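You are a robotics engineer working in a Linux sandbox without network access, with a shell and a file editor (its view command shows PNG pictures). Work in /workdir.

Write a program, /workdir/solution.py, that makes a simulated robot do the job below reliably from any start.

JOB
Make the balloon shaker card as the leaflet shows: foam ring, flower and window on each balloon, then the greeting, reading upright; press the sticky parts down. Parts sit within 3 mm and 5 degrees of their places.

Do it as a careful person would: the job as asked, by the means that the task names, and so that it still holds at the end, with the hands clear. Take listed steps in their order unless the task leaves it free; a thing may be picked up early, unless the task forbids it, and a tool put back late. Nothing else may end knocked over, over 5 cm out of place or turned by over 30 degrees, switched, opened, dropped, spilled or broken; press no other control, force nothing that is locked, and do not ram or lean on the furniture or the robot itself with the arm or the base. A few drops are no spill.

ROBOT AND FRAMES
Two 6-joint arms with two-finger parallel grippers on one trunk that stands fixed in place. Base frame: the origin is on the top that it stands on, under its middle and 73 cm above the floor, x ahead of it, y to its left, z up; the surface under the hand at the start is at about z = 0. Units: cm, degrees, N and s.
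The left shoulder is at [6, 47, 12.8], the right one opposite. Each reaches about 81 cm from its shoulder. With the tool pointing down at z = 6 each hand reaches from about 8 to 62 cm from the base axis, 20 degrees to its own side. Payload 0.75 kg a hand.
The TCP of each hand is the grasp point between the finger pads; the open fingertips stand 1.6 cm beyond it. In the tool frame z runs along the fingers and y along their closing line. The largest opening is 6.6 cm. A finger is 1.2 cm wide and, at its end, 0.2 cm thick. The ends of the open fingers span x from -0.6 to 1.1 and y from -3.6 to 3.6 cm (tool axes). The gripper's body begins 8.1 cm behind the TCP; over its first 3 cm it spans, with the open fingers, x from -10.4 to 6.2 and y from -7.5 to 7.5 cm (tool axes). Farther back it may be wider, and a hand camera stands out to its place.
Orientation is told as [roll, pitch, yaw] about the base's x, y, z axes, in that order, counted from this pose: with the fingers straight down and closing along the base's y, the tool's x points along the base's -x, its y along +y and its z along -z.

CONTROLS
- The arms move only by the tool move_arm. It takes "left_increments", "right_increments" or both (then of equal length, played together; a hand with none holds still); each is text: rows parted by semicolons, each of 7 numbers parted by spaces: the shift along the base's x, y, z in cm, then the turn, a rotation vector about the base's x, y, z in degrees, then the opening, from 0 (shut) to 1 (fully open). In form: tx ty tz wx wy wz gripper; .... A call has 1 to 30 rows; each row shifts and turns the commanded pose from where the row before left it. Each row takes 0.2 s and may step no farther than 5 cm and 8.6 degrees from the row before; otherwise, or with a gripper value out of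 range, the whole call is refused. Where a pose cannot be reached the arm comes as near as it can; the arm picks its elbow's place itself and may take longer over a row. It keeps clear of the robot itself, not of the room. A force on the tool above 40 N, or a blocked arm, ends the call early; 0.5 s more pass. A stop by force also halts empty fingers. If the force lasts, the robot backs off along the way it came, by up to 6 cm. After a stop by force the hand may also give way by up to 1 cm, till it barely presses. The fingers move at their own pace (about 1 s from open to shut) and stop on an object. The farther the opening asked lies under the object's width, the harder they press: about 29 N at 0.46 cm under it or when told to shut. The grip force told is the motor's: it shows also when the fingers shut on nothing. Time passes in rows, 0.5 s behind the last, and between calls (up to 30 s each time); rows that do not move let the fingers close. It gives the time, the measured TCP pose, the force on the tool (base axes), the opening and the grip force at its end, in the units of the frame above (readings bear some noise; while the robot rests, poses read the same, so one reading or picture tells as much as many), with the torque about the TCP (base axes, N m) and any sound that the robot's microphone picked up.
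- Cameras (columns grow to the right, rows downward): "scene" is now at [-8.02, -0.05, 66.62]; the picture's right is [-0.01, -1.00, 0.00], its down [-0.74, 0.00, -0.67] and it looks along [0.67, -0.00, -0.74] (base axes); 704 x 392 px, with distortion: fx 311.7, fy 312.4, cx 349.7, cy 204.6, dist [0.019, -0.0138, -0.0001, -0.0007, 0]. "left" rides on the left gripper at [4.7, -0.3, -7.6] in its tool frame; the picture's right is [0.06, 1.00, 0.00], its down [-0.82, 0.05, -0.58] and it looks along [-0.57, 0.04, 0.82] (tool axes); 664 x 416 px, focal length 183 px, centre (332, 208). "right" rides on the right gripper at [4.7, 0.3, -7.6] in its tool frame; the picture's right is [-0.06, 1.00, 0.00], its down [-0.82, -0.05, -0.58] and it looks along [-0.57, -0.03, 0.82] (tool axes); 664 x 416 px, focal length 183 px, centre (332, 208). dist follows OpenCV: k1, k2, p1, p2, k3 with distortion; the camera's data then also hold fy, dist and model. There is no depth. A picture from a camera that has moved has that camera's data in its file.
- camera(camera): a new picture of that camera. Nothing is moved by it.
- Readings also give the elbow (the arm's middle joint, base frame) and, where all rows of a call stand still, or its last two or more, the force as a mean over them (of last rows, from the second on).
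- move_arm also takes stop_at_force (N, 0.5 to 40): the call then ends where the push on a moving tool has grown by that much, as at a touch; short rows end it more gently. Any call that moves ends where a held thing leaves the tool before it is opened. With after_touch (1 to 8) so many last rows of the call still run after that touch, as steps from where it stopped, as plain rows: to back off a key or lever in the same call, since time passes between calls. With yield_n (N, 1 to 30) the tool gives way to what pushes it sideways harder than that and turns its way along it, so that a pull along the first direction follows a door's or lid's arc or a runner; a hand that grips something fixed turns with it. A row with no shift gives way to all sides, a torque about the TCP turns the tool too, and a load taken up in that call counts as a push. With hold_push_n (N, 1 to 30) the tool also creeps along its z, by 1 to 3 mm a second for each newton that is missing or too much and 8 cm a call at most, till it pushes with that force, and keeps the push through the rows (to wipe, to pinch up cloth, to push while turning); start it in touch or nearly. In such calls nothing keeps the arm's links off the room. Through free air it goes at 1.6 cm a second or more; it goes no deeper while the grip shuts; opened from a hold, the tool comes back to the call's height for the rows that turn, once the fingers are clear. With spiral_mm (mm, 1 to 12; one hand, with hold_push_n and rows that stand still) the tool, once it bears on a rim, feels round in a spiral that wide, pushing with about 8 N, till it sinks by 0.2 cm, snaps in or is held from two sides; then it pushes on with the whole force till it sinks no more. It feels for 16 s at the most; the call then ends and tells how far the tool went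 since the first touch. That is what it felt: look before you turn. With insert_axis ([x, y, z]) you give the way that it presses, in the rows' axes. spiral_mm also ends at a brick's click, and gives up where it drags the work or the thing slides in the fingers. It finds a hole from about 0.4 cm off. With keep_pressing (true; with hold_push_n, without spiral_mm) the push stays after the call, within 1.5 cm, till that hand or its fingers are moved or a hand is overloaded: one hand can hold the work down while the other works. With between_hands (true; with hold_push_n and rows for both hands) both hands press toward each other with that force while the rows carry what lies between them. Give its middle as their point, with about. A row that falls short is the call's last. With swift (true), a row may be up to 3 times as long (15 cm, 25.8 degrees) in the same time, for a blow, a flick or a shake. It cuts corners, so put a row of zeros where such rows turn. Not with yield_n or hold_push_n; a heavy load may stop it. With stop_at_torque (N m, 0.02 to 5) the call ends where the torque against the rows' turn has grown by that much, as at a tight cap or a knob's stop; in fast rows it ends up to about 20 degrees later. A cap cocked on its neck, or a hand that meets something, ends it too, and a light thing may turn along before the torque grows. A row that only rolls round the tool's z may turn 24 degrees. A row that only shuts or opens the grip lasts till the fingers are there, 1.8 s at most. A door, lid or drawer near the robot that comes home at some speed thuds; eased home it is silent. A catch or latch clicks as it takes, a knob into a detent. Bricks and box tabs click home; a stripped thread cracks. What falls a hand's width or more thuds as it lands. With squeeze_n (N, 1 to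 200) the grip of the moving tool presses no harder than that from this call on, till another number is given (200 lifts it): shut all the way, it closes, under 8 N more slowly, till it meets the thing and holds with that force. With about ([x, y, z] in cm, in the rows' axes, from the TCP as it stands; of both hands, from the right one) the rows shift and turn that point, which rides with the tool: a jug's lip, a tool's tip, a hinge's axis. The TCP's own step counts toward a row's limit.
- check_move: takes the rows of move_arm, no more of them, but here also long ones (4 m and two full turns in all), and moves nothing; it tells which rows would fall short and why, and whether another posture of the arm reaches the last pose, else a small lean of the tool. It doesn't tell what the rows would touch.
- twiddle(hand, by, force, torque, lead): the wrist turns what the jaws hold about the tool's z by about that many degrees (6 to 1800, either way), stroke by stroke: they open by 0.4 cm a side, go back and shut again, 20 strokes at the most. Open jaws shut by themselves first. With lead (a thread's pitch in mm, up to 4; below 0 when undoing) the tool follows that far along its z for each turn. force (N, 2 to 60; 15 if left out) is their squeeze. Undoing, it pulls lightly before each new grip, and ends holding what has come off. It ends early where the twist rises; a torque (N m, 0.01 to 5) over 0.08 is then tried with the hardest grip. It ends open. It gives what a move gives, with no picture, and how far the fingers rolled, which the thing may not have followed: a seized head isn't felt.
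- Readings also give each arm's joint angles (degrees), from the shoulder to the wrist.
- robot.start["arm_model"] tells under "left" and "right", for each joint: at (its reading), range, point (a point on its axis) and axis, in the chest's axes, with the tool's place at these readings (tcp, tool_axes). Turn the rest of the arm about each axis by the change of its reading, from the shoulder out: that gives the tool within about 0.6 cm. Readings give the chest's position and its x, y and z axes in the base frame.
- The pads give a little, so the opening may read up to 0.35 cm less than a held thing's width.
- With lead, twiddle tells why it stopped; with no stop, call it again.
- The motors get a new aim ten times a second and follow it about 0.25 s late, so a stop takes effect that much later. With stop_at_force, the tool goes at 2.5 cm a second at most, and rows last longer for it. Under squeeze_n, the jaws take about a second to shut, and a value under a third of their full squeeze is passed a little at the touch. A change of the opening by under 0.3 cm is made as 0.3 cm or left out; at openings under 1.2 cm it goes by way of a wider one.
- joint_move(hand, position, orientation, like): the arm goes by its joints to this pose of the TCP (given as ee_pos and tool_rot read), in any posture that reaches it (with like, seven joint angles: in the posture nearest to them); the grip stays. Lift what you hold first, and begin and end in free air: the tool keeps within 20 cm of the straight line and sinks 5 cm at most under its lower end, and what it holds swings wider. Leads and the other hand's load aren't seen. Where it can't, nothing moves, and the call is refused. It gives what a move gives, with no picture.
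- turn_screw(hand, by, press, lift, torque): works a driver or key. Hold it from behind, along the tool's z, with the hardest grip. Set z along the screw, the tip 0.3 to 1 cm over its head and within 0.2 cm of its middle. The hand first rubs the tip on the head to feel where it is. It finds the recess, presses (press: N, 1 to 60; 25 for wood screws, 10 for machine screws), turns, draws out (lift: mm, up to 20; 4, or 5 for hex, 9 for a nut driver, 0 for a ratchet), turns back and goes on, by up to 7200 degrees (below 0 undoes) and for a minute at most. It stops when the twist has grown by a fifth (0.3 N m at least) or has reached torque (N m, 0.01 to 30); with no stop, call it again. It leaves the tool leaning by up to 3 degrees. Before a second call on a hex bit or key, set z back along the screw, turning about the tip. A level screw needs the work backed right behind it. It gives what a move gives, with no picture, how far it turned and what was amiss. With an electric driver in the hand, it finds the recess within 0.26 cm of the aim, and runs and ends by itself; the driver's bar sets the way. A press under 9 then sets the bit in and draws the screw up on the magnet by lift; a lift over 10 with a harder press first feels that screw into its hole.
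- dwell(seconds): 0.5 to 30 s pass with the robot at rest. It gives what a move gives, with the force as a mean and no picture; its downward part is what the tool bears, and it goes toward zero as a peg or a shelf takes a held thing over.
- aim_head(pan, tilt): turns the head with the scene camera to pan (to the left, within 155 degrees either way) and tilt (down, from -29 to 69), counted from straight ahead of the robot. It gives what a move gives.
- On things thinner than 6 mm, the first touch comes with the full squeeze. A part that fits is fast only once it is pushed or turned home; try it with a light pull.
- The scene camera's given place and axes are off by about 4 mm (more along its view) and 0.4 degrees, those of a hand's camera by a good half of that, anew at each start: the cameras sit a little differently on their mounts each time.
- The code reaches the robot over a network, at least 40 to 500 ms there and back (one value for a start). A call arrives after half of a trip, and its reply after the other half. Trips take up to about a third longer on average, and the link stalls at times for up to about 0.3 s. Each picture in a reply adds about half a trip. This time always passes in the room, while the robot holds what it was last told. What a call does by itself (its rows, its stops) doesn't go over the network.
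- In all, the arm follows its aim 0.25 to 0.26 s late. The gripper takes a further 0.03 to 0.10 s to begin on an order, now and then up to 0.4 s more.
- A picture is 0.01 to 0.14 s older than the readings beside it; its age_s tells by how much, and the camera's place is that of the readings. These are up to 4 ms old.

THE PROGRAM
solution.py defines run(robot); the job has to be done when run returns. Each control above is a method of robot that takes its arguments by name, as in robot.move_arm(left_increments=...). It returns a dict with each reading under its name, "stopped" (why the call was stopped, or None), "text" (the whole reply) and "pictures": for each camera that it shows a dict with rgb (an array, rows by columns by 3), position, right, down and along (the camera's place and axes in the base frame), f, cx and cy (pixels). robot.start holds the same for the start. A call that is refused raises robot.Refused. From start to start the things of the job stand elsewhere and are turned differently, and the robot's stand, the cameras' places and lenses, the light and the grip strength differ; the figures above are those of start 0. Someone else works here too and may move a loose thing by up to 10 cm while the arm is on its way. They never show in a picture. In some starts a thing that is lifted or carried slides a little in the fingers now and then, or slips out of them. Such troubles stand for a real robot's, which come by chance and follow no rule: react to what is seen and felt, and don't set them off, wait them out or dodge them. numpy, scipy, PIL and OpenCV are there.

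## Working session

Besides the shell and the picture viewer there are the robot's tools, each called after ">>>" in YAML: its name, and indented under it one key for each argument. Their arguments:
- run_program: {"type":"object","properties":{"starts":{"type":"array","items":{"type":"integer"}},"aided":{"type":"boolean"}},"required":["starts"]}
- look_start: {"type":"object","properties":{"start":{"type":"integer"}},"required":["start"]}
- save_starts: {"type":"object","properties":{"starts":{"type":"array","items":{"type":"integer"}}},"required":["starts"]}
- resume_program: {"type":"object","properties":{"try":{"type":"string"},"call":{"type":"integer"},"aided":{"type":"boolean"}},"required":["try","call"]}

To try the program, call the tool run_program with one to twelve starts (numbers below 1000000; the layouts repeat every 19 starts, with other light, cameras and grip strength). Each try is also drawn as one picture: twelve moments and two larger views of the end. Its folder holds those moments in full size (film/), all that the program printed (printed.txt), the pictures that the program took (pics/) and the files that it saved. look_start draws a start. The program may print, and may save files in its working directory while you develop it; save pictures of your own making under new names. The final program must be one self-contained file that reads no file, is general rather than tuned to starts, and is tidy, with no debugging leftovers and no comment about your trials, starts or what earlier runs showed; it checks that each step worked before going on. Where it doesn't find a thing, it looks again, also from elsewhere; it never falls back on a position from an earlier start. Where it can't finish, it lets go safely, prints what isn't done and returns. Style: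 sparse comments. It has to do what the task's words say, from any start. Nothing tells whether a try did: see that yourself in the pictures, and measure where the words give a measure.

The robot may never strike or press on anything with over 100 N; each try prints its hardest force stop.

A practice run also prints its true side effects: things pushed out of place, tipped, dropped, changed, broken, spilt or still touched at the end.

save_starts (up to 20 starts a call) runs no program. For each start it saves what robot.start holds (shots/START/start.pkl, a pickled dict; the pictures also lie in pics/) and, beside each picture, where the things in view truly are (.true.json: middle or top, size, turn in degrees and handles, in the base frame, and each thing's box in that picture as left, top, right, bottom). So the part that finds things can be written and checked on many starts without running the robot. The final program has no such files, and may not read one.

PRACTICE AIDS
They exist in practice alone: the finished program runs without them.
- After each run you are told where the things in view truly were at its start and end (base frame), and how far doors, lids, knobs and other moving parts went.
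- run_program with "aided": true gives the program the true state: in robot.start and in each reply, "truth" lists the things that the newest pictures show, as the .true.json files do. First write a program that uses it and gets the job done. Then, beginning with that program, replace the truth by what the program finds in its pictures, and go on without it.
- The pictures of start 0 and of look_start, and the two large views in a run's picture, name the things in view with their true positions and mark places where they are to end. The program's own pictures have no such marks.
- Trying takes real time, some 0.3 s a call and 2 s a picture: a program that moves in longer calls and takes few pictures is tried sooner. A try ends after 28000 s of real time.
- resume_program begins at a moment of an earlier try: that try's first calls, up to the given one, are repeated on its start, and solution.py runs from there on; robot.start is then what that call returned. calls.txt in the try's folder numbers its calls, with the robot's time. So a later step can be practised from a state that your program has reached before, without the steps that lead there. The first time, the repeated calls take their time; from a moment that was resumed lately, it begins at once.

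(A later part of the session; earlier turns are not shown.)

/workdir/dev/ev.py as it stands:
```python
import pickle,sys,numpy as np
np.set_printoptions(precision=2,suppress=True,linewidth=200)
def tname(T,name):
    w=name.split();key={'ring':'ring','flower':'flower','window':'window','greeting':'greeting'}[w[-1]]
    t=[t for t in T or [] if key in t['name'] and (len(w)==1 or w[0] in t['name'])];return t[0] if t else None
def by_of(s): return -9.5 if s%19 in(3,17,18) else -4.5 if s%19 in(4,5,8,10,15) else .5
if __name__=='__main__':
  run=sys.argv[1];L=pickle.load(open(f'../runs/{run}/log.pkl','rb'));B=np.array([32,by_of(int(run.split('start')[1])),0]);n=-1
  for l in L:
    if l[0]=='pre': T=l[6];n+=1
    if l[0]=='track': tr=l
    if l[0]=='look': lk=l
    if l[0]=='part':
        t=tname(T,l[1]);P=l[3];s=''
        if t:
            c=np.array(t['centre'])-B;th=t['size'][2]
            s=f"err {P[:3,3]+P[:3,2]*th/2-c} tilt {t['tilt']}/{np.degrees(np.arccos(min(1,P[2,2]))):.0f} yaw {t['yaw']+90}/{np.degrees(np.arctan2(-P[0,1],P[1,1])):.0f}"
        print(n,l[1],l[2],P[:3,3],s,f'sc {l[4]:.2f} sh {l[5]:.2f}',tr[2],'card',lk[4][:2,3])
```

>>> run_program:
  starts: [1101,1102,1103,1104,1105,1106,1107,1108,1109,1110,1111,1112]

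```text
start 1101: the program ran to its end; ended at 860 s after 387 calls; force stops 0; side effects: none; picture: runs/070_start1101/film.png
truly, at the start (base frame, cm): large sticky foam ring middle [33.5, 5.5, 2.9], turned -90.0 degrees; gold flower charm middle [25.5, 21.0, 2.8], turned -90.0 degrees; pink balloon window middle [33.5, -33.0, 2.7], turned -90.0 degrees; medium sticky foam ring middle [25.5, -24.5, 2.9], turned -90.0 degrees; purple flower charm middle [33.5, -40.0, 2.8], turned -90.0 degrees; teal balloon window middle [33.5, 14.0, 2.7], turned -90.0 degrees; small sticky foam ring middle [25.5, 13.0, 2.9], turned -90.0 degrees; red flower charm middle [33.5, 21.0, 2.8], turned -90.0 degrees; orange balloon window middle [33.5, -24.5, 2.7], turned -90.0 degrees; blue greeting strip middle [25.5, -35.7, 2.8], turned -90.0 degrees; yellow t-shirt middle [33.5, 41.6, 2.8], its own corners (two of the hem, then the upper outer ends) [[39.8, 39.8, 0.2], [36.9, 48.5, 0.2], [33.9, 51.2, 0.1], [37.9, 33.4, 0.1]], the middle of its top edge [23.5, 43.7, 0.2], 21% lying open; printed balloon card middle [29.2, -9.5, 1.8], turned -90.0 degrees; shaker card board middle [32.0, -9.5, 1.4], turned -90.0 degrees; die sandwich leaflet middle [60.8, 78.6, 13.3], turned -90.0 degrees; shaker card leaflet middle [58.8, -10.2, 13.3], turned -85.0 degrees
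truly, at the end (base frame, cm): large sticky foam ring middle [31.3, -4.2, 2.1], turned -90.0 degrees; gold flower charm middle [31.1, -4.2, 2.0], turned -91.0 degrees; pink balloon window middle [31.2, -4.2, 2.4], turned -90.0 degrees; medium sticky foam ring middle [32.1, -10.2, 2.1], turned -90.0 degrees; purple flower charm middle [32.1, -10.2, 2.0], turned -90.0 degrees; teal balloon window middle [32.1, -10.2, 2.4], turned -91.0 degrees; small sticky foam ring middle [30.7, -15.4, 2.1], turned -90.0 degrees; red flower charm middle [30.7, -15.3, 2.0], turned -91.0 degrees; orange balloon window middle [30.8, -15.3, 2.4], turned -89.0 degrees; blue greeting strip middle [24.8, -9.5, 2.0], turned -90.0 degrees; yellow t-shirt middle [33.5, 41.6, 2.8], its own corners (two of the hem, then the upper outer ends) [[39.8, 39.8, 0.2], [36.9, 48.5, 0.2], [33.9, 51.2, 0.1], [37.9, 33.4, 0.1]], the middle of its top edge [23.5, 43.7, 0.2], 21% lying open; printed balloon card middle [29.2, -9.5, 1.8], turned -90.0 degrees; shaker card board middle [32.0, -9.5, 1.4], turned -90.0 degrees; shaker card leaflet middle [58.8, -10.2, 13.3], turned -85.0 degrees
The card is finished.

start 1102: the program ran to its end; ended at 971 s after 416 calls; force stops 0; side effects: none; picture: runs/070_start1102/film.png
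truly, at the start (base frame, cm): large sticky foam ring middle [33.5, 15.5, 2.9], turned -90.0 degrees; gold flower charm middle [25.5, 31.0, 2.8], turned -90.0 degrees; pink balloon window middle [33.5, -23.0, 2.7], turned -90.0 degrees; medium sticky foam ring middle [25.5, -14.5, 2.9], turned -90.0 degrees; purple flower charm middle [33.5, -30.0, 2.8], turned -90.0 degrees; teal balloon window middle [33.5, 24.0, 2.7], turned -90.0 degrees; small sticky foam ring middle [25.5, 23.0, 2.9], turned -90.0 degrees; red flower charm middle [33.5, 31.0, 2.8], turned -90.0 degrees; orange balloon window middle [33.5, -14.5, 2.7], turned -90.0 degrees; blue greeting strip middle [25.5, -25.7, 2.8], turned -90.0 degrees; printed balloon card middle [29.2, 0.5, 1.8], turned -90.0 degrees; shaker card board middle [32.0, 0.5, 1.4], turned -90.0 degrees; shaker card leaflet middle [59.2, -0.9, 13.3], turned -82.0 degrees
truly, at the end (base frame, cm): large sticky foam ring middle [31.2, 5.8, 2.1], turned -91.0 degrees; gold flower charm middle [31.2, 5.9, 2.0], turned -90.0 degrees; pink balloon window middle [31.2, 5.8, 2.4], turned -90.0 degrees; medium sticky foam ring middle [32.1, -0.3, 2.1], turned -90.0 degrees; purple flower charm middle [32.1, -0.2, 2.0], turned -89.0 degrees; teal balloon window middle [32.0, -0.3, 2.4], turned -90.0 degrees; small sticky foam ring middle [30.7, -5.4, 2.1], turned -90.0 degrees; red flower charm middle [30.7, -5.3, 2.0], turned -90.0 degrees; orange balloon window middle [30.7, -5.4, 2.4], turned -89.0 degrees; blue greeting strip middle [24.8, 0.5, 2.0], turned -90.0 degrees; yellow t-shirt middle [33.5, 51.6, 2.8], its own corners (two of the hem, then the upper outer ends) [[39.8, 49.8, 0.2], [36.9, 58.5, 0.2], [33.9, 61.2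, 0.1], [37.9, 43.4, 0.1]], the middle of its top edge [23.5, 53.7, 0.2], 21% lying open
The card is finished.

start 1103: the program ran to its end; ended at 1043 s after 426 calls; force stops 0; side effects: none; picture: runs/070_start1103/film.png
truly, at the start (base frame, cm): large sticky foam ring middle [33.5, 15.5, 2.9], turned -90.0 degrees; gold flower charm middle [25.5, 31.0, 2.8], turned -90.0 degrees; pink balloon window middle [33.5, -23.0, 2.7], turned -90.0 degrees; medium sticky foam ring middle [25.5, -14.5, 2.9], turned -90.0 degrees; purple flower charm middle [33.5, -30.0, 2.8], turned -90.0 degrees; teal balloon window middle [33.5, 24.0, 2.7], turned -90.0 degrees; small sticky foam ring middle [25.5, 23.0, 2.9], turned -90.0 degrees; red flower charm middle [33.5, 31.0, 2.8], turned -90.0 degrees; orange balloon window middle [33.5, -14.5, 2.7], turned -90.0 degrees; blue greeting strip middle [25.5, -25.7, 2.8], turned -90.0 degrees; printed balloon card middle [29.2, 0.5, 1.8], turned -90.0 degrees; shaker card board middle [32.0, 0.5, 1.4], turned -90.0 degrees; shaker card leaflet middle [58.3, -4.8, 13.3], turned -83.0 degrees
truly, at the end (base frame, cm): large sticky foam ring middle [31.2, 5.7, 2.1], turned -90.0 degrees; gold flower charm middle [31.1, 6.0, 2.0], turned -90.0 degrees; pink balloon window middle [31.2, 5.8, 2.4], turned -90.0 degrees; medium sticky foam ring middle [32.2, -0.2, 2.1], turned -90.0 degrees; purple flower charm middle [32.1, -0.3, 2.0], turned -89.0 degrees; teal balloon window middle [32.1, -0.3, 2.4], turned -91.0 degrees; small sticky foam ring middle [30.7, -5.3, 2.1], turned -90.0 degrees; red flower charm middle [30.7, -5.4, 2.0], turned -90.0 degrees; orange balloon window middle [30.7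, -5.3, 2.4], turned -89.0 degrees; blue greeting strip middle [24.8, 0.5, 2.0], turned -90.0 degrees; yellow t-shirt middle [33.5, 51.6, 2.8], its own corners (two of the hem, then the upper outer ends) [[39.8, 49.8, 0.2], [36.9, 58.5, 0.2], [33.9, 61.2, 0.1], [37.9, 43.4, 0.1]], the middle of its top edge [23.5, 53.7, 0.2], 21% lying open
The card is finished.

start 1104: the program ran to its end; ended at 984 s after 418 calls; force stops 0; side effects: none; picture: runs/070_start1104/film.png
truly, at the start (base frame, cm): large sticky foam ring middle [33.5, 15.5, 2.9], turned -90.0 degrees; gold flower charm middle [25.5, 31.0, 2.8], turned -90.0 degrees; pink balloon window middle [33.5, -23.0, 2.7], turned -90.0 degrees; medium sticky foam ring middle [25.5, -14.5, 2.9], turned -90.0 degrees; purple flower charm middle [33.5, -30.0, 2.8], turned -90.0 degrees; teal balloon window middle [33.5, 24.0, 2.7], turned -90.0 degrees; small sticky foam ring middle [25.5, 23.0, 2.9], turned -90.0 degrees; red flower charm middle [33.5, 31.0, 2.8], turned -90.0 degrees; orange balloon window middle [33.5, -14.5, 2.7], turned -90.0 degrees; blue greeting strip middle [25.5, -25.7, 2.8], turned -90.0 degrees; printed balloon card middle [29.2, 0.5, 1.8], turned -90.0 degrees; shaker card board middle [32.0, 0.5, 1.4], turned -90.0 degrees; shaker card leaflet middle [59.0, 8.0, 13.3], turned -82.0 degrees
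truly, at the end (base frame, cm): large sticky foam ring middle [31.2, 5.8, 2.1], turned -90.0 degrees; gold flower charm middle [31.2, 5.9, 2.0], turned -90.0 degrees; pink balloon window middle [31.2, 5.8, 2.4], turned -89.0 degrees; medium sticky foam ring middle [32.2, -0.2, 2.1], turned -89.0 degrees; purple flower charm middle [32.1, -0.2, 2.0], turned -90.0 degrees; teal balloon window middle [32.1, -0.3, 2.4], turned -91.0 degrees; small sticky foam ring middle [30.6, -5.3, 2.1], turned -91.0 degrees; red flower charm middle [30.7, -5.3, 2.0], turned -90.0 degrees; orange balloon window middle [30.6, -5.3, 2.4], turned -90.0 degrees; blue greeting strip middle [24.8, 0.5, 2.0], turned -90.0 degrees; yellow t-shirt middle [33.5, 51.6, 2.8], its own corners (two of the hem, then the upper outer ends) [[39.8, 49.8, 0.2], [36.9, 58.5, 0.2], [33.9, 61.2, 0.1], [37.9, 43.4, 0.1]], the middle of its top edge [23.5, 53.7, 0.2], 21% lying open
The card is finished.

start 1105: the program ran to its end; ended at 917 s after 394 calls; force stops 0; side effects: none; picture: runs/070_start1105/film.png
truly, at the start (base frame, cm): large sticky foam ring middle [33.5, 5.5, 2.9], turned -90.0 degrees; gold flower charm middle [25.5, 21.0, 2.8], turned -90.0 degrees; pink balloon window middle [33.5, -33.0, 2.7], turned -90.0 degrees; medium sticky foam ring middle [25.5, -24.5, 2.9], turned -90.0 degrees; purple flower charm middle [33.5, -40.0, 2.8], turned -90.0 degrees; teal balloon window middle [33.5, 14.0, 2.7], turned -90.0 degrees; small sticky foam ring middle [25.5, 13.0, 2.9], turned -90.0 degrees; red flower charm middle [33.5, 21.0, 2.8], turned -90.0 degrees; orange balloon window middle [33.5, -24.5, 2.7], turned -90.0 degrees; blue greeting strip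 middle [25.5, -35.7, 2.8], turned -90.0 degrees; printed balloon card middle [29.2, -9.5, 1.8], turned -90.0 degrees; shaker card board middle [32.0, -9.5, 1.4], turned -90.0 degrees; shaker card leaflet middle [59.2, -4.3, 13.3], turned -93.0 degrees
truly, at the end (base frame, cm): large sticky foam ring middle [31.2, -4.3, 2.1], turned -91.0 degrees; gold flower charm middle [31.2, -4.2, 2.0], turned -90.0 degrees; pink balloon window middle [31.2, -4.2, 2.4], turned -89.0 degrees; medium sticky foam ring middle [32.2, -10.5, 2.1], turned -90.0 degrees; purple flower charm middle [32.1, -10.3, 2.0], turned -91.0 degrees; teal balloon window middle [32.2, -10.3, 2.4], turned -91.0 degrees; small sticky foam ring middle [30.6, -15.4, 2.1], turned -90.0 degrees; red flower charm middle [30.7, -15.4, 2.0], turned -89.0 degrees; orange balloon window middle [30.7, -15.3, 2.4], turned -89.0 degrees; blue greeting strip middle [24.8, -9.6, 2.0], turned -90.0 degrees; yellow t-shirt middle [33.5, 41.6, 2.8], its own corners (two of the hem, then the upper outer ends) [[39.8, 39.8, 0.2], [36.9, 48.5, 0.2], [33.9, 51.2, 0.1], [37.9, 33.4, 0.1]], the middle of its top edge [23.5, 43.7, 0.2], 21% lying open; printed balloon card middle [29.2, -9.5, 1.8], turned -90.0 degrees; shaker card board middle [32.0, -9.5, 1.4], turned -90.0 degrees
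The card is finished.

start 1106: the program ran to its end; ended at 1044 s after 433 calls; force stops 0; side effects: none; picture: runs/070_start1106/film.png
truly, at the start (base frame, cm): large sticky foam ring middle [33.5, 10.5, 2.9], turned -90.0 degrees; gold flower charm middle [25.5, 26.0, 2.8], turned -90.0 degrees; pink balloon window middle [33.5, -28.0, 2.7], turned -90.0 degrees; medium sticky foam ring middle [25.5, -19.5, 2.9], turned -90.0 degrees; purple flower charm middle [33.5, -35.0, 2.8], turned -90.0 degrees; teal balloon window middle [33.5, 19.0, 2.7], turned -90.0 degrees; small sticky foam ring middle [25.5, 18.0, 2.9], turned -90.0 degrees; red flower charm middle [33.5, 26.0, 2.8], turned -90.0 degrees; orange balloon window middle [33.5, -19.5, 2.7], turned -90.0 degrees; blue greeting strip middle [25.5, -30.7, 2.8], turned -90.0 degrees; printed balloon card middle [29.2, -4.5, 1.8], turned -90.0 degrees; shaker card board middle [32.0, -4.5, 1.4], turned -90.0 degrees; shaker card leaflet middle [57.6, -2.0, 13.3], turned -94.0 degrees
truly, at the end (base frame, cm): large sticky foam ring middle [31.1, 0.8, 2.1], turned -90.0 degrees; gold flower charm middle [31.2, 0.9, 2.0], turned -90.0 degrees; pink balloon window middle [31.2, 0.8, 2.4], turned -89.0 degrees; medium sticky foam ring middle [32.1, -5.2, 2.1], turned -90.0 degrees; purple flower charm middle [32.1, -5.2, 2.0], turned -89.0 degrees; teal balloon window middle [32.1, -5.3, 2.4], turned -91.0 degrees; small sticky foam ring middle [30.7, -10.4, 2.1], turned -90.0 degrees; red flower charm middle [30.6, -10.2, 2.0], turned -90.0 degrees; orange balloon window middle [30.7, -10.4, 2.4], turned -90.0 degrees; blue greeting strip middle [24.8, -4.6, 2.0],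 turned -90.0 degrees; yellow t-shirt middle [33.5, 46.6, 2.8], its own corners (two of the hem, then the upper outer ends) [[39.8, 44.8, 0.2], [36.9, 53.5, 0.2], [33.9, 56.2, 0.1], [37.9, 38.4, 0.1]], the middle of its top edge [23.5, 48.7, 0.2], 21% lying open; printed balloon card middle [29.2, -4.5, 1.8], turned -90.0 degrees; shaker card board middle [32.0, -4.5, 1.4], turned -90.0 degrees
The card is finished.

start 1107: the program ran to its end; ended at 955 s after 417 calls; force stops 0; side effects: none; picture: runs/070_start1107/film.png
truly, at the start (base frame, cm): large sticky foam ring middle [33.5, 10.5, 2.9], turned -90.0 degrees; gold flower charm middle [25.5, 26.0, 2.8], turned -90.0 degrees; pink balloon window middle [33.5, -28.0, 2.7], turned -90.0 degrees; medium sticky foam ring middle [25.5, -19.5, 2.9], turned -90.0 degrees; purple flower charm middle [33.5, -35.0, 2.8], turned -90.0 degrees; teal balloon window middle [33.5, 19.0, 2.7], turned -90.0 degrees; small sticky foam ring middle [25.5, 18.0, 2.9], turned -90.0 degrees; red flower charm middle [33.5, 26.0, 2.8], turned -90.0 degrees; orange balloon window middle [33.5, -19.5, 2.7], turned -90.0 degrees; blue greeting strip middle [25.5, -30.7, 2.8], turned -90.0 degrees; printed balloon card middle [29.2, -4.5, 1.8], turned -90.0 degrees; shaker card board middle [32.0, -4.5, 1.4], turned -90.0 degrees; shaker card leaflet middle [59.9, -2.4, 13.3], turned -94.0 degrees
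truly, at the end (base frame, cm): large sticky foam ring middle [31.2, 0.7, 2.1], turned -90.0 degrees; gold flower charm middle [31.2, 0.8, 2.0], turned -90.0 degrees; pink balloon window middle [31.2, 0.8, 2.4], turned -90.0 degrees; medium sticky foam ring middle [32.0, -5.3, 2.1], turned -90.0 degrees; purple flower charm middle [32.0, -5.2, 2.0], turned -90.0 degrees; teal balloon window middle [32.0, -5.2, 2.4], turned -91.0 degrees; small sticky foam ring middle [30.7, -10.4, 2.1], turned -90.0 degrees; red flower charm middle [30.7, -10.4, 2.0], turned -90.0 degrees; orange balloon window middle [30.7, -10.3, 2.4], turned -89.0 degrees; blue greeting strip middle [24.8, -4.6, 2.0], turned -91.0 degrees; yellow t-shirt middle [33.5, 46.6, 2.8], its own corners (two of the hem, then the upper outer ends) [[39.8, 44.8, 0.2], [36.9, 53.5, 0.2], [33.9, 56.2, 0.1], [37.9, 38.4, 0.1]], the middle of its top edge [23.5, 48.7, 0.2], 21% lying open; printed balloon card middle [29.2, -4.5, 1.8], turned -90.0 degrees; shaker card board middle [32.0, -4.5, 1.4], turned -90.0 degrees
The card is finished.

start 1108: the program ran to its end; ended at 1227 s after 476 calls; force stops 0; side effects: none; picture: runs/070_start1108/film.png
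truly, at the start (base frame, cm): large sticky foam ring middle [33.5, 15.5, 2.9], turned -90.0 degrees; gold flower charm middle [25.5, 31.0, 2.8], turned -90.0 degrees; pink balloon window middle [33.5, -23.0, 2.7], turned -90.0 degrees; medium sticky foam ring middle [25.5, -14.5, 2.9], turned -90.0 degrees; purple flower charm middle [33.5, -30.0, 2.8], turned -90.0 degrees; teal balloon window middle [33.5, 24.0, 2.7], turned -90.0 degrees; small sticky foam ring middle [25.5, 23.0, 2.9], turned -90.0 degrees; red flower charm middle [33.5, 31.0, 2.8], turned -90.0 degrees; orange balloon window middle [33.5, -14.5, 2.7], turned -90.0 degrees; blue greeting strip middle [25.5, -25.7, 2.8], turned -90.0 degrees; printed balloon card middle [29.2, 0.5, 1.8], turned -90.0 degrees; shaker card board middle [32.0, 0.5, 1.4], turned -90.0 degrees; shaker card leaflet middle [60.3, -2.6, 13.3], turned -92.0 degrees
truly, at the end (base frame, cm): large sticky foam ring middle [31.3, 5.7, 2.1], turned -91.0 degrees; gold flower charm middle [31.1, 5.9, 2.0], turned -90.0 degrees; pink balloon window middle [31.1, 5.8, 2.4], turned -89.0 degrees; medium sticky foam ring middle [32.1, -0.3, 2.1], turned -90.0 degrees; purple flower charm middle [32.1, -0.3, 2.0], turned -90.0 degrees; teal balloon window middle [32.1, -0.3, 2.4], turned -91.0 degrees; small sticky foam ring middle [30.6, -5.4, 2.1], turned -90.0 degrees; red flower charm middle [30.7, -5.3, 2.0], turned -90.0 degrees; orange balloon window middle [30.6, -5.4, 2.4], turned -89.0 degrees; blue greeting strip middle [24.8, 0.3, 2.0], turned -90.0 degrees; yellow t-shirt middle [33.5, 51.6, 2.8], its own corners (two of the hem, then the upper outer ends) [[39.8, 49.8, 0.2], [36.9, 58.5, 0.2], [33.9, 61.2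, 0.1], [37.9, 43.4, 0.1]], the middle of its top edge [23.5, 53.7, 0.2], 21% lying open
greeting: it has slipped from the fingers
greeting: it has slipped from the fingers
The card is finished.

start 1109: the program ran to its end; ended at 1011 s after 420 calls; force stops 0; side effects: none; picture: runs/070_start1109/film.png
truly, at the start (base frame, cm): large sticky foam ring middle [33.5, 15.5, 2.9], turned -90.0 degrees; gold flower charm middle [25.5, 31.0, 2.8], turned -90.0 degrees; pink balloon window middle [33.5, -23.0, 2.7], turned -90.0 degrees; medium sticky foam ring middle [25.5, -14.5, 2.9], turned -90.0 degrees; purple flower charm middle [33.5, -30.0, 2.8], turned -90.0 degrees; teal balloon window middle [33.5, 24.0, 2.7], turned -90.0 degrees; small sticky foam ring middle [25.5, 23.0, 2.9], turned -90.0 degrees; red flower charm middle [33.5, 31.0, 2.8], turned -90.0 degrees; orange balloon window middle [33.5, -14.5, 2.7], turned -90.0 degrees; blue greeting strip middle [25.5, -25.7, 2.8], turned -90.0 degrees; printed balloon card middle [29.2, 0.5, 1.8], turned -90.0 degrees; shaker card board middle [32.0, 0.5, 1.4], turned -90.0 degrees; shaker card leaflet middle [59.3, 6.3, 13.3], turned -91.0 degrees
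truly, at the end (base frame, cm): large sticky foam ring middle [31.1, 5.8, 2.1], turned -92.0 degrees; gold flower charm middle [31.2, 5.9, 2.0], turned -91.0 degrees; pink balloon window middle [31.1, 5.8, 2.4], turned -89.0 degrees; medium sticky foam ring middle [32.1, -0.2, 2.1], turned -90.0 degrees; purple flower charm middle [32.2, -0.2, 2.0], turned -90.0 degrees; teal balloon window middle [32.0, -0.2, 2.4], turned -91.0 degrees; small sticky foam ring middle [30.7, -5.3, 2.1], turned -91.0 degrees; red flower charm middle [30.7, -5.4, 2.0], turned -90.0 degrees; orange balloon window middle [30.7, -5.4, 2.4], turned -89.0 degrees; blue greeting strip middle [24.8, 0.5, 2.0], turned -90.0 degrees; yellow t-shirt middle [33.5, 51.6, 2.8], its own corners (two of the hem, then the upper outer ends) [[39.8, 49.8, 0.2], [36.9, 58.5, 0.2], [33.9, 61.2, 0.1], [37.9, 43.4, 0.1]], the middle of its top edge [23.5, 53.7, 0.2], 21% lying open
The card is finished.

start 1110: the program ran to its end; ended at 976 s after 407 calls; force stops 0; side effects: none; picture: runs/070_start1110/film.png
truly, at the start (base frame, cm): large sticky foam ring middle [33.5, 10.5, 2.9], turned -90.0 degrees; gold flower charm middle [25.5, 26.0, 2.8], turned -90.0 degrees; pink balloon window middle [33.5, -28.0, 2.7], turned -90.0 degrees; medium sticky foam ring middle [25.5, -19.5, 2.9], turned -90.0 degrees; purple flower charm middle [33.5, -35.0, 2.8], turned -90.0 degrees; teal balloon window middle [33.5, 19.0, 2.7], turned -90.0 degrees; small sticky foam ring middle [25.5, 18.0, 2.9], turned -90.0 degrees; red flower charm middle [33.5, 26.0, 2.8], turned -90.0 degrees; orange balloon window middle [33.5, -19.5, 2.7], turned -90.0 degrees; blue greeting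 strip middle [25.5, -30.7, 2.8], turned -90.0 degrees; printed balloon card middle [29.2, -4.5, 1.8], turned -90.0 degrees; shaker card board middle [32.0, -4.5, 1.4], turned -90.0 degrees; shaker card leaflet middle [59.0, -6.6, 13.3], turned -97.0 degrees
truly, at the end (base frame, cm): large sticky foam ring middle [31.3, 0.8, 2.1], turned -90.0 degrees; gold flower charm middle [31.2, 0.8, 2.0], turned -90.0 degrees; pink balloon window middle [31.2, 0.8, 2.4], turned -89.0 degrees; medium sticky foam ring middle [32.2, -5.2, 2.1], turned -90.0 degrees; purple flower charm middle [32.2, -5.2, 2.0], turned -90.0 degrees; teal balloon window middle [32.2, -5.3, 2.4], turned -90.0 degrees; small sticky foam ring middle [30.7, -10.4, 2.1], turned -90.0 degrees; red flower charm middle [30.8, -10.4, 2.0], turned -90.0 degrees; orange balloon window middle [30.8, -10.3, 2.4], turned -89.0 degrees; blue greeting strip middle [24.8, -4.6, 2.0], turned -90.0 degrees; yellow t-shirt middle [33.5, 46.6, 2.8], its own corners (two of the hem, then the upper outer ends) [[39.8, 44.8, 0.2], [36.9, 53.5, 0.2], [33.9, 56.2, 0.1], [37.9, 38.4, 0.1]], the middle of its top edge [23.5, 48.7, 0.2], 21% lying open; printed balloon card middle [29.2, -4.5, 1.8], turned -90.0 degrees; shaker card board middle [32.0, -4.5, 1.4], turned -90.0 degrees
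The card is finished.

start 1111: the program ran to its end; ended at 1094 s after 445 calls; force stops 0; side effects: none; picture: runs/070_start1111/film.png
truly, at the start (base frame, cm): large sticky foam ring middle [33.5, 15.5, 2.9], turned -90.0 degrees; gold flower charm middle [25.5, 31.0, 2.8], turned -90.0 degrees; pink balloon window middle [33.5, -23.0, 2.7], turned -90.0 degrees; medium sticky foam ring middle [25.5, -14.5, 2.9], turned -90.0 degrees; purple flower charm middle [33.5, -30.0, 2.8], turned -90.0 degrees; teal balloon window middle [33.5, 24.0, 2.7], turned -90.0 degrees; small sticky foam ring middle [25.5, 23.0, 2.9], turned -90.0 degrees; red flower charm middle [33.5, 31.0, 2.8], turned -90.0 degrees; orange balloon window middle [33.5, -14.5, 2.7], turned -90.0 degrees; blue greeting strip middle [25.5, -25.7, 2.8], turned -90.0 degrees; printed balloon card middle [29.2, 0.5, 1.8], turned -90.0 degrees; shaker card board middle [32.0, 0.5, 1.4], turned -90.0 degrees; shaker card leaflet middle [59.8, 0.6, 13.3], turned -85.0 degrees
truly, at the end (base frame, cm): large sticky foam ring middle [31.2, 5.7, 2.1], turned -90.0 degrees; gold flower charm middle [31.2, 5.9, 2.0], turned -90.0 degrees; pink balloon window middle [31.2, 5.8, 2.4], turned -90.0 degrees; medium sticky foam ring middle [32.2, -0.1, 2.1], turned -88.0 degrees; purple flower charm middle [32.1, -0.3, 2.0], turned -89.0 degrees; teal balloon window middle [32.0, -0.3, 2.4], turned -91.0 degrees; small sticky foam ring middle [30.7, -5.4, 2.1], turned -92.0 degrees; red flower charm middle [30.7, -5.4, 2.0], turned -91.0 degrees; orange balloon window middle [30.6, -5.3, 2.4], turned -89.0 degrees; blue greeting strip middle [24.8, 0.5, 2.0], turned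 -90.0 degrees; yellow t-shirt middle [33.5, 51.6, 2.8], its own corners (two of the hem, then the upper outer ends) [[39.8, 49.8, 0.2], [36.9, 58.5, 0.2], [33.9, 61.2, 0.1], [37.9, 43.4, 0.1]], the middle of its top edge [23.5, 53.7, 0.2], 21% lying open
The card is finished.

start 1112: the program ran to its end; ended at 1033 s after 424 calls; force stops 0; side effects: none; picture: runs/070_start1112/film.png
truly, at the start (base frame, cm): large sticky foam ring middle [33.5, 10.5, 2.9], turned -90.0 degrees; gold flower charm middle [25.5, 26.0, 2.8], turned -90.0 degrees; pink balloon window middle [33.5, -28.0, 2.7], turned -90.0 degrees; medium sticky foam ring middle [25.5, -19.5, 2.9], turned -90.0 degrees; purple flower charm middle [33.5, -35.0, 2.8], turned -90.0 degrees; teal balloon window middle [33.5, 19.0, 2.7], turned -90.0 degrees; small sticky foam ring middle [25.5, 18.0, 2.9], turned -90.0 degrees; red flower charm middle [33.5, 26.0, 2.8], turned -90.0 degrees; orange balloon window middle [33.5, -19.5, 2.7], turned -90.0 degrees; blue greeting strip middle [25.5, -30.7, 2.8], turned -90.0 degrees; printed balloon card middle [29.2, -4.5, 1.8], turned -90.0 degrees; shaker card board middle [32.0, -4.5, 1.4], turned -90.0 degrees; shaker card leaflet middle [60.1, 2.3, 13.3], turned -93.0 degrees
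truly, at the end (base frame, cm): large sticky foam ring middle [31.2, 0.9, 2.1], turned -90.0 degrees; gold flower charm middle [31.1, 0.9, 2.0], turned -89.0 degrees; pink balloon window middle [31.2, 0.8, 2.4], turned -90.0 degrees; medium sticky foam ring middle [32.2, -5.2, 2.1], turned -90.0 degrees; purple flower charm middle [32.2, -5.2, 2.0], turned -90.0 degrees; teal balloon window middle [32.1, -5.3, 2.4], turned -91.0 degrees; small sticky foam ring middle [30.5, -10.2, 2.1], turned -91.0 degrees; red flower charm middle [30.7, -10.3, 2.0], turned -89.0 degrees; orange balloon window middle [30.7, -10.4, 2.4], turned -89.0 degrees; blue greeting strip middle [24.9, -4.5, 2.0], turned -89.0 degrees; yellow t-shirt middle [33.5, 46.6, 2.8], its own corners (two of the hem, then the upper outer ends) [[39.8, 44.8, 0.2], [36.9, 53.5, 0.2], [33.9, 56.2, 0.1], [37.9, 38.4, 0.1]], the middle of its top edge [23.5, 48.7, 0.2], 21% lying open; printed balloon card middle [29.2, -4.5, 1.8], turned -90.0 degrees; shaker card board middle [32.0, -4.5, 1.4], turned -90.0 degrees
The card is finished.
```

```bash
cd /workdir; ls runs/070_start1105 | head -20; ls runs/070_start1105/pics | wc -l; cat runs/070_start1105/printed.txt | cut -c1-300; cat dev/score.py; head -50 runs/070_start1105/calls.txt | cut -c1-200
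```

```text
calls.txt
film
film.png
pics
printed.txt
solution.py
206
The card is finished.
import pickle,sys,numpy as np,glob
def log(*a):pass
for f in('a_geom','b_kit'): exec(open(f'src/{f}.py').read())
from ev import tname,by_of
K={p.name:p for p in kit()}
np.set_printoptions(precision=2,suppress=True,linewidth=200)
for run in sys.argv[1:]:
    L=pickle.load(open(f'{run}/log.pkl','rb'));res={};npl={};tr=[];done=[];card=None
    for l in L:
        if l[0]=='pre':
            T=l[6] or [];c=[t for t in T if 'printed' in t['name']];card=c[0] if c else card
            for n,p in K.items():
                t=tname(T,n)
                if t and card: res[n]=(norm((np.array(t['centre'])-apply(flat(card['centre'],card['yaw']+90),p.place))[:2]),wrap(t['yaw']-card['yaw'],p.period or 360),t['tilt'])
        if l[0]=='say' and l[1]=='PLACED': npl[l[2]]=npl.get(l[2],0)+1
        if l[0]=='say' and l[1]=='TROUBLE': tr.append(l[2]+': '+str(l[3])[:22])
        if l[0]=='say' and l[1]=='DONE': done.append(l[3]*0.3)
    print(run[-12:],'est',np.array(done),'\n      true',np.array([res.get(n,[np.nan])[0] for n in K]),'turn',[int(res[n][1]) for n in K if n in res],'tilt',max([r[2] for r in res.values()],default=0),{k:v for k,v in npl.items() if v>1},tr if '-t' not in run else '')
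1 2.6 s joint_move
2 4.2 s joint_move
3 5.7 s aim_head
4 5.8 s camera
5 11.9 s move_arm
6 13.0 s move_arm
7 13.2 s camera
8 16.4 s move_arm
9 17.5 s move_arm
10 17.6 s camera
11 20.7 s move_arm
12 20.9 s camera
13 23.8 s move_arm
14 25.9 s move_arm
15 29.4 s move_arm
16 29.6 s camera
17 33.1 s move_arm
18 33.2 s camera
19 36.6 s move_arm
20 39.0 s move_arm
21 41.5 s move_arm
22 44.0 s move_arm
23 46.4 s move_arm
24 46.6 s camera
25 49.3 s move_arm
26 51.8 s move_arm
27 54.3 s move_arm
28 54.5 s camera
29 56.0 s move_arm
30 59.3 s move_arm
31 59.4 s camera
32 62.6 s move_arm
33 65.9 s move_arm
34 67.6 s joint_move
35 72.3 s move_arm
36 73.4 s move_arm
37 73.5 s camera
38 76.6 s move_arm
39 79.3 s move_arm
40 80.6 s move_arm
41 80.7 s camera
42 83.6 s move_arm
43 86.0 s move_arm
44 88.7 s move_arm
45 91.4 s move_arm
46 104.0 s dwell
47 105.5 s move_arm
48 108.6 s move_arm
49 111.7 s move_arm
50 116.0 s move_arm
```

View /workdir/runs/070_start1105/film.png

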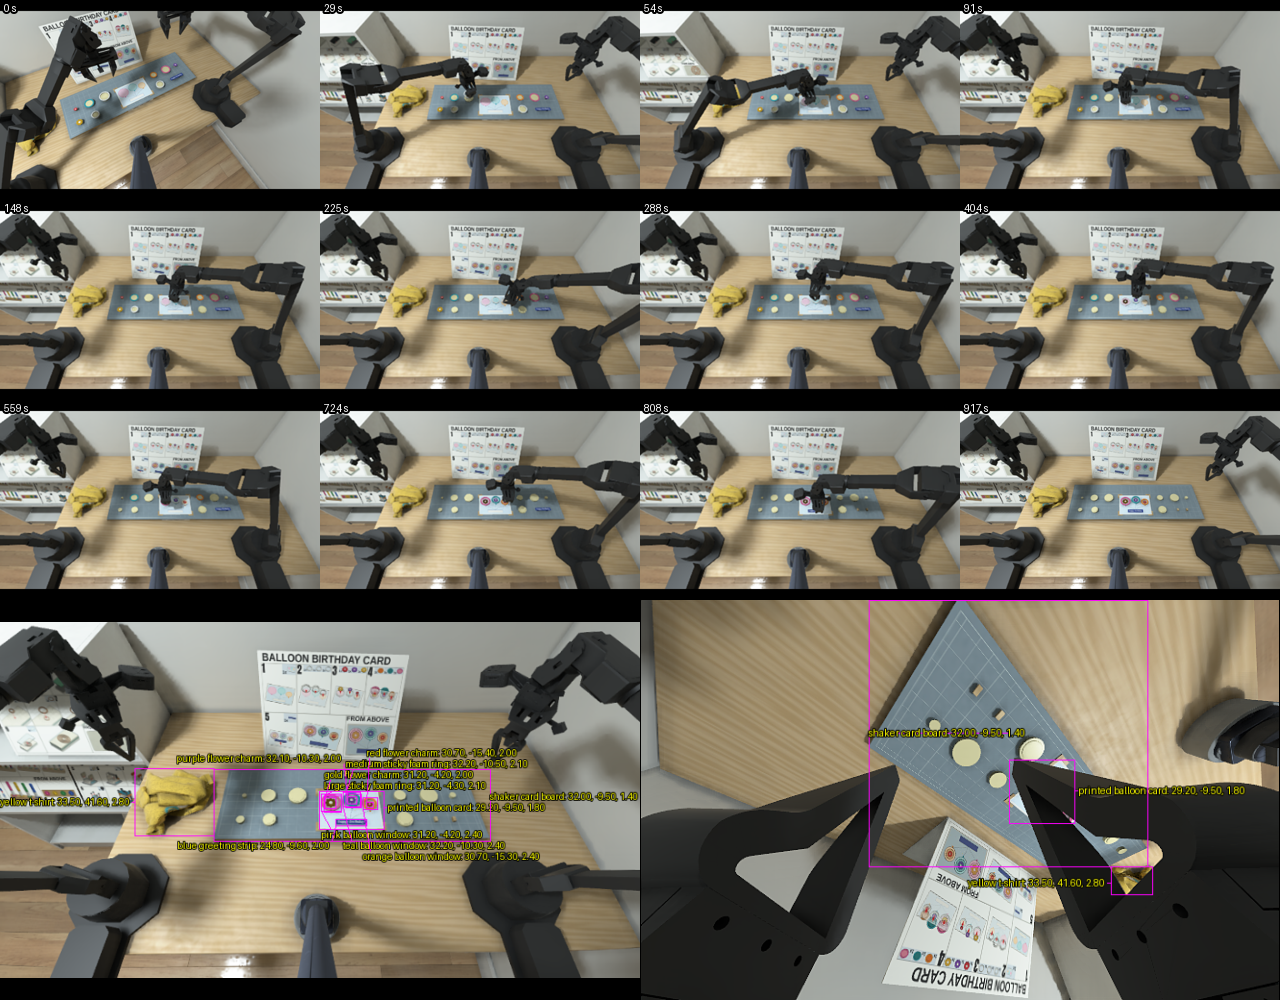

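```bash
cd /workdir; ls runs/070_start1105/pics | head -60 | tr '\n' ' '; echo; cat runs/070_start1105/pics/$(ls runs/070_start1105/pics | grep json | sed -n 12p); echo; sed -n 48,135p runs/070_start1105/calls.txt | tr '\n' ';'; ls shots | tr '\n' ' '
```

```text
000_left.json 000_left.png 000_right.json 000_right.png 000_scene.json 000_scene.png 005_scene.json 005_scene.png 009_left.json 009_left.png 013_left.json 013_left.png 015_left.json 015_left.png 021_left.json 021_left.png 023_left.json 023_left.png 031_left.json 031_left.png 036_left.json 036_left.png 040_left.json 040_left.png 049_right.json 049_right.png 054_right.json 054_right.png 069_right.json 069_right.png 072_right.json 072_right.png 079_right.json 079_right.png 082_right.json 082_right.png 085_right.json 085_right.png 089_right.json 089_right.png 092_right.json 092_right.png 097_right.json 097_right.png 111_right.json 111_right.png 113_right.json 113_right.png 119_right.json 119_right.png 121_right.json 121_right.png 125_right.json 125_right.png 128_right.json 128_right.png 132_right.json 132_right.png 136_right.json 136_right.png 
{"position": [28.48, -0.15, 13.4], "right": [0.8768, 0.4796, -0.0347], "down": [0.38, -0.647, 0.661], "along": [0.2946, -0.5927, -0.7495], "f": 183.2, "cx": 332.0, "cy": 208.0, "age_s": 0.028}
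48 108.6 s move_arm;49 111.7 s move_arm;50 116.0 s move_arm;51 117.2 s move_arm;52 117.4 s camera;53 120.6 s move_arm;54 120.8 s camera;55 124.1 s move_arm;56 126.5 s move_arm;57 129.0 s move_arm;58 131.5 s move_arm;59 135.0 s move_arm;60 135.1 s camera;61 139.2 s move_arm;62 139.4 s camera;63 142.7 s move_arm;64 145.4 s move_arm;65 145.5 s camera;66 148.2 s move_arm;67 150.7 s move_arm;68 150.8 s camera;69 152.3 s move_arm;70 155.3 s move_arm;71 155.5 s camera;72 159.0 s move_arm;73 161.4 s move_arm;74 162.7 s move_arm;75 162.8 s camera;76 165.9 s move_arm;77 168.4 s move_arm;78 170.8 s move_arm;79 173.5 s move_arm;80 186.2 s dwell;81 187.6 s move_arm;82 190.5 s move_arm;83 195.9 s move_arm;84 200.8 s move_arm;85 202.1 s move_arm;86 202.2 s camera;87 205.3 s move_arm;88 205.4 s camera;89 208.2 s move_arm;90 210.6 s move_arm;91 212.7 s move_arm;92 216.4 s move_arm;93 216.5 s camera;94 221.8 s move_arm;95 222.0 s camera;96 225.5 s move_arm;97 228.2 s move_arm;98 228.3 s camera;99 231.2 s move_arm;100 233.7 s move_arm;101 233.8 s camera;102 235.3 s move_arm;103 238.4 s move_arm;104 238.5 s camera;105 242.4 s move_arm;106 244.8 s move_arm;107 246.1 s move_arm;108 246.2 s camera;109 249.3 s move_arm;110 252.0 s move_arm;111 254.5 s move_arm;112 257.0 s move_arm;113 259.7 s move_arm;114 272.3 s dwell;115 273.8 s move_arm;116 276.9 s move_arm;117 279.9 s move_arm;118 283.2 s move_arm;119 284.7 s move_arm;120 284.8 s camera;121 287.9 s move_arm;122 288.9 s move_arm;123 289.1 s camera;124 292.1 s move_arm;125 293.2 s move_arm;126 293.3 s camera;127 297.0 s move_arm;128 298.7 s joint_move;129 302.6 s move_arm;130 305.7 s move_arm;131 307.0 s move_arm;132 307.1 s camera;133 310.4 s move_arm;134 310.6 s camera;135 313.7 s move_arm;0 1 10 1008 11 12 13 14 15 16 17 18 2 3 4 5 6 7 8 9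 
```

```bash
cd /workdir/dev; cat tl.py; cat m2.py; cat mvd.py; cat ev.py; nproc; free -g
```

```text
import pickle,numpy as np,sys
np.set_printoptions(precision=2,suppress=True,linewidth=200)
def log(*a):pass
for f in('a_geom','b_kit'): exec(open(f'src/{f}.py').read())
from ev import tname
K={p.name:p for p in kit()}
class U(pickle.Unpickler):
    def find_class(s,m,n):
        try: return super().find_class(m,n)
        except Exception: return type(n,(),{})
run,name=sys.argv[1:3]; a,b=(int(x) for x in (sys.argv[3:5] or (0,999)))
L=U(open(f'../runs/{run}/log.pkl','rb')).load(); p=K[name]; card=None; n=-1; cur=None; last=None
def rel(T):
    global card
    c=[t for t in T or [] if 'printed' in t['name']]; card=c[0] if c else card
    t=tname(T,name)
    return t and card and np.r_[(np.array(t['centre'])-apply(flat(card['centre'],card['yaw']+90),p.place))[:2],t['centre'][2],t['tilt'],card['centre'][2]].round(2)
for l in L:
    if l[0]=='pre': n+=1; tr=rel(l[6])
    if l[0]=='look': ec=l[4]
    if not a<=n<=b: continue
    if l[0]=='say' and str(l[1]).startswith('=='): cur=l[1]; name in cur and print(cur)
    if l[0]=='part' and l[1]==name:
        print(f'  v{n}',l[2],'est',np.r_[(l[3][:3,3]-apply(ec,p.place))[:2],l[3][2,3],round(tilt_of(l[3]))],f'sh {l[5]:.2f} true',tr)
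    if l[0]=='say' and cur and name in cur and l[1] in('TROUBLE','DROPPED','peel','PRESS','closed','card offset'): print('  ',*[round(x,2) if isinstance(x,float) else x for x in l[1:]])
import sys,cv2,numpy as np
run,out=sys.argv[1:3]; names=sys.argv[3:]
ims=[]
for n in names:
    im=cv2.imread(f'runs/{run}/pics/{n}.png')
    im=cv2.resize(im[90:330,182:482],None,fx=1.4,fy=1.4,interpolation=cv2.INTER_CUBIC)
    cv2.putText(im,n,(4,18),0,0.6,(0,255,255),2); ims.append(im)
while len(ims)%4: ims.append(ims[0]*0)
cv2.imwrite(out,np.vstack([np.hstack(ims[i:i+4]) for i in range(0,len(ims),4)]))
# when did already-mounted parts move (relative to the card)?
import pickle,numpy as np,sys
np.set_printoptions(precision=2,suppress=True,linewidth=200)
def log(*a):pass
for f in('a_geom','b_kit'): exec(open(f'src/{f}.py').read())
from ev import tname
K={p.name:p for p in kit()}
class U(pickle.Unpickler):
    def find_class(s,m,n):
        try: return super().find_class(m,n)
        except Exception: return type(n,(),{})
for run in sys.argv[1:]:
    L=U(open(f'../runs/{run}/log.pkl','rb')).load(); card=None; n=-1; cur=''; seen={}; said=''; print(run)
    for l in L:
        if l[0]=='say' and str(l[1]).startswith('=='): cur=l[1]
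        if l[0]=='say' and l[1] in('TROUBLE','DROPPED','peel','PRESS','closed','PLACED','down','plan'): said=l[1]
        if l[0]!='pre': continue
        n+=1; T=l[6] or []
        c=[t for t in T if 'printed' in t['name']]
        if not c: continue
        if card and norm(np.subtract(c[0]['centre'],card['centre']))>0.19: print('  v',n,'CARD',c[0]['centre'],c[0]['yaw'],cur,said)
        card=c[0]
        for name,p in K.items():
            t=tname(T,name)
            if not t: continue
            r=np.r_[(np.array(t['centre'])-apply(flat(card['centre'],card['yaw']+90),p.place))[:2],t['centre'][2]-card['centre'][2],t['yaw']]
            if name in seen and name not in cur and (norm((r-seen[name])[:3])>0.16 or abs(wrap(r[3]-seen[name][3]))>2) and norm(seen[name][:2])<1: print('  v',n,name,seen[name],'->',r,cur,said)
            seen[name]=r
import pickle,sys,numpy as np
np.set_printoptions(precision=2,suppress=True,linewidth=200)
def tname(T,name):
    w=name.split();key={'ring':'ring','flower':'flower','window':'window','greeting':'greeting'}[w[-1]]
    t=[t for t in T or [] if key in t['name'] and (len(w)==1 or w[0] in t['name'])];return t[0] if t else None
def by_of(s): return -9.5 if s%19 in(3,17,18) else -4.5 if s%19 in(4,5,8,10,15) else .5
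if __name__=='__main__':
  run=sys.argv[1];L=pickle.load(open(f'../runs/{run}/log.pkl','rb'));B=np.array([32,by_of(int(run.split('start')[1])),0]);n=-1
  for l in L:
    if l[0]=='pre': T=l[6];n+=1
    if l[0]=='track': tr=l
    if l[0]=='look': lk=l
    if l[0]=='part':
        t=tname(T,l[1]);P=l[3];s=''
        if t:
            c=np.array(t['centre'])-B;th=t['size'][2]
            s=f"err {P[:3,3]+P[:3,2]*th/2-c} tilt {t['tilt']}/{np.degrees(np.arccos(min(1,P[2,2]))):.0f} yaw {t['yaw']+90}/{np.degrees(np.arctan2(-P[0,1],P[1,1])):.0f}"
        print(n,l[1],l[2],P[:3,3],s,f'sc {l[4]:.2f} sh {l[5]:.2f}',tr[2],'card',lk[4][:2,3])
2
               total        used        free      shared  buff/cache   available
Mem:               3           0           3           0           0           3
Swap:              0           0           0
```

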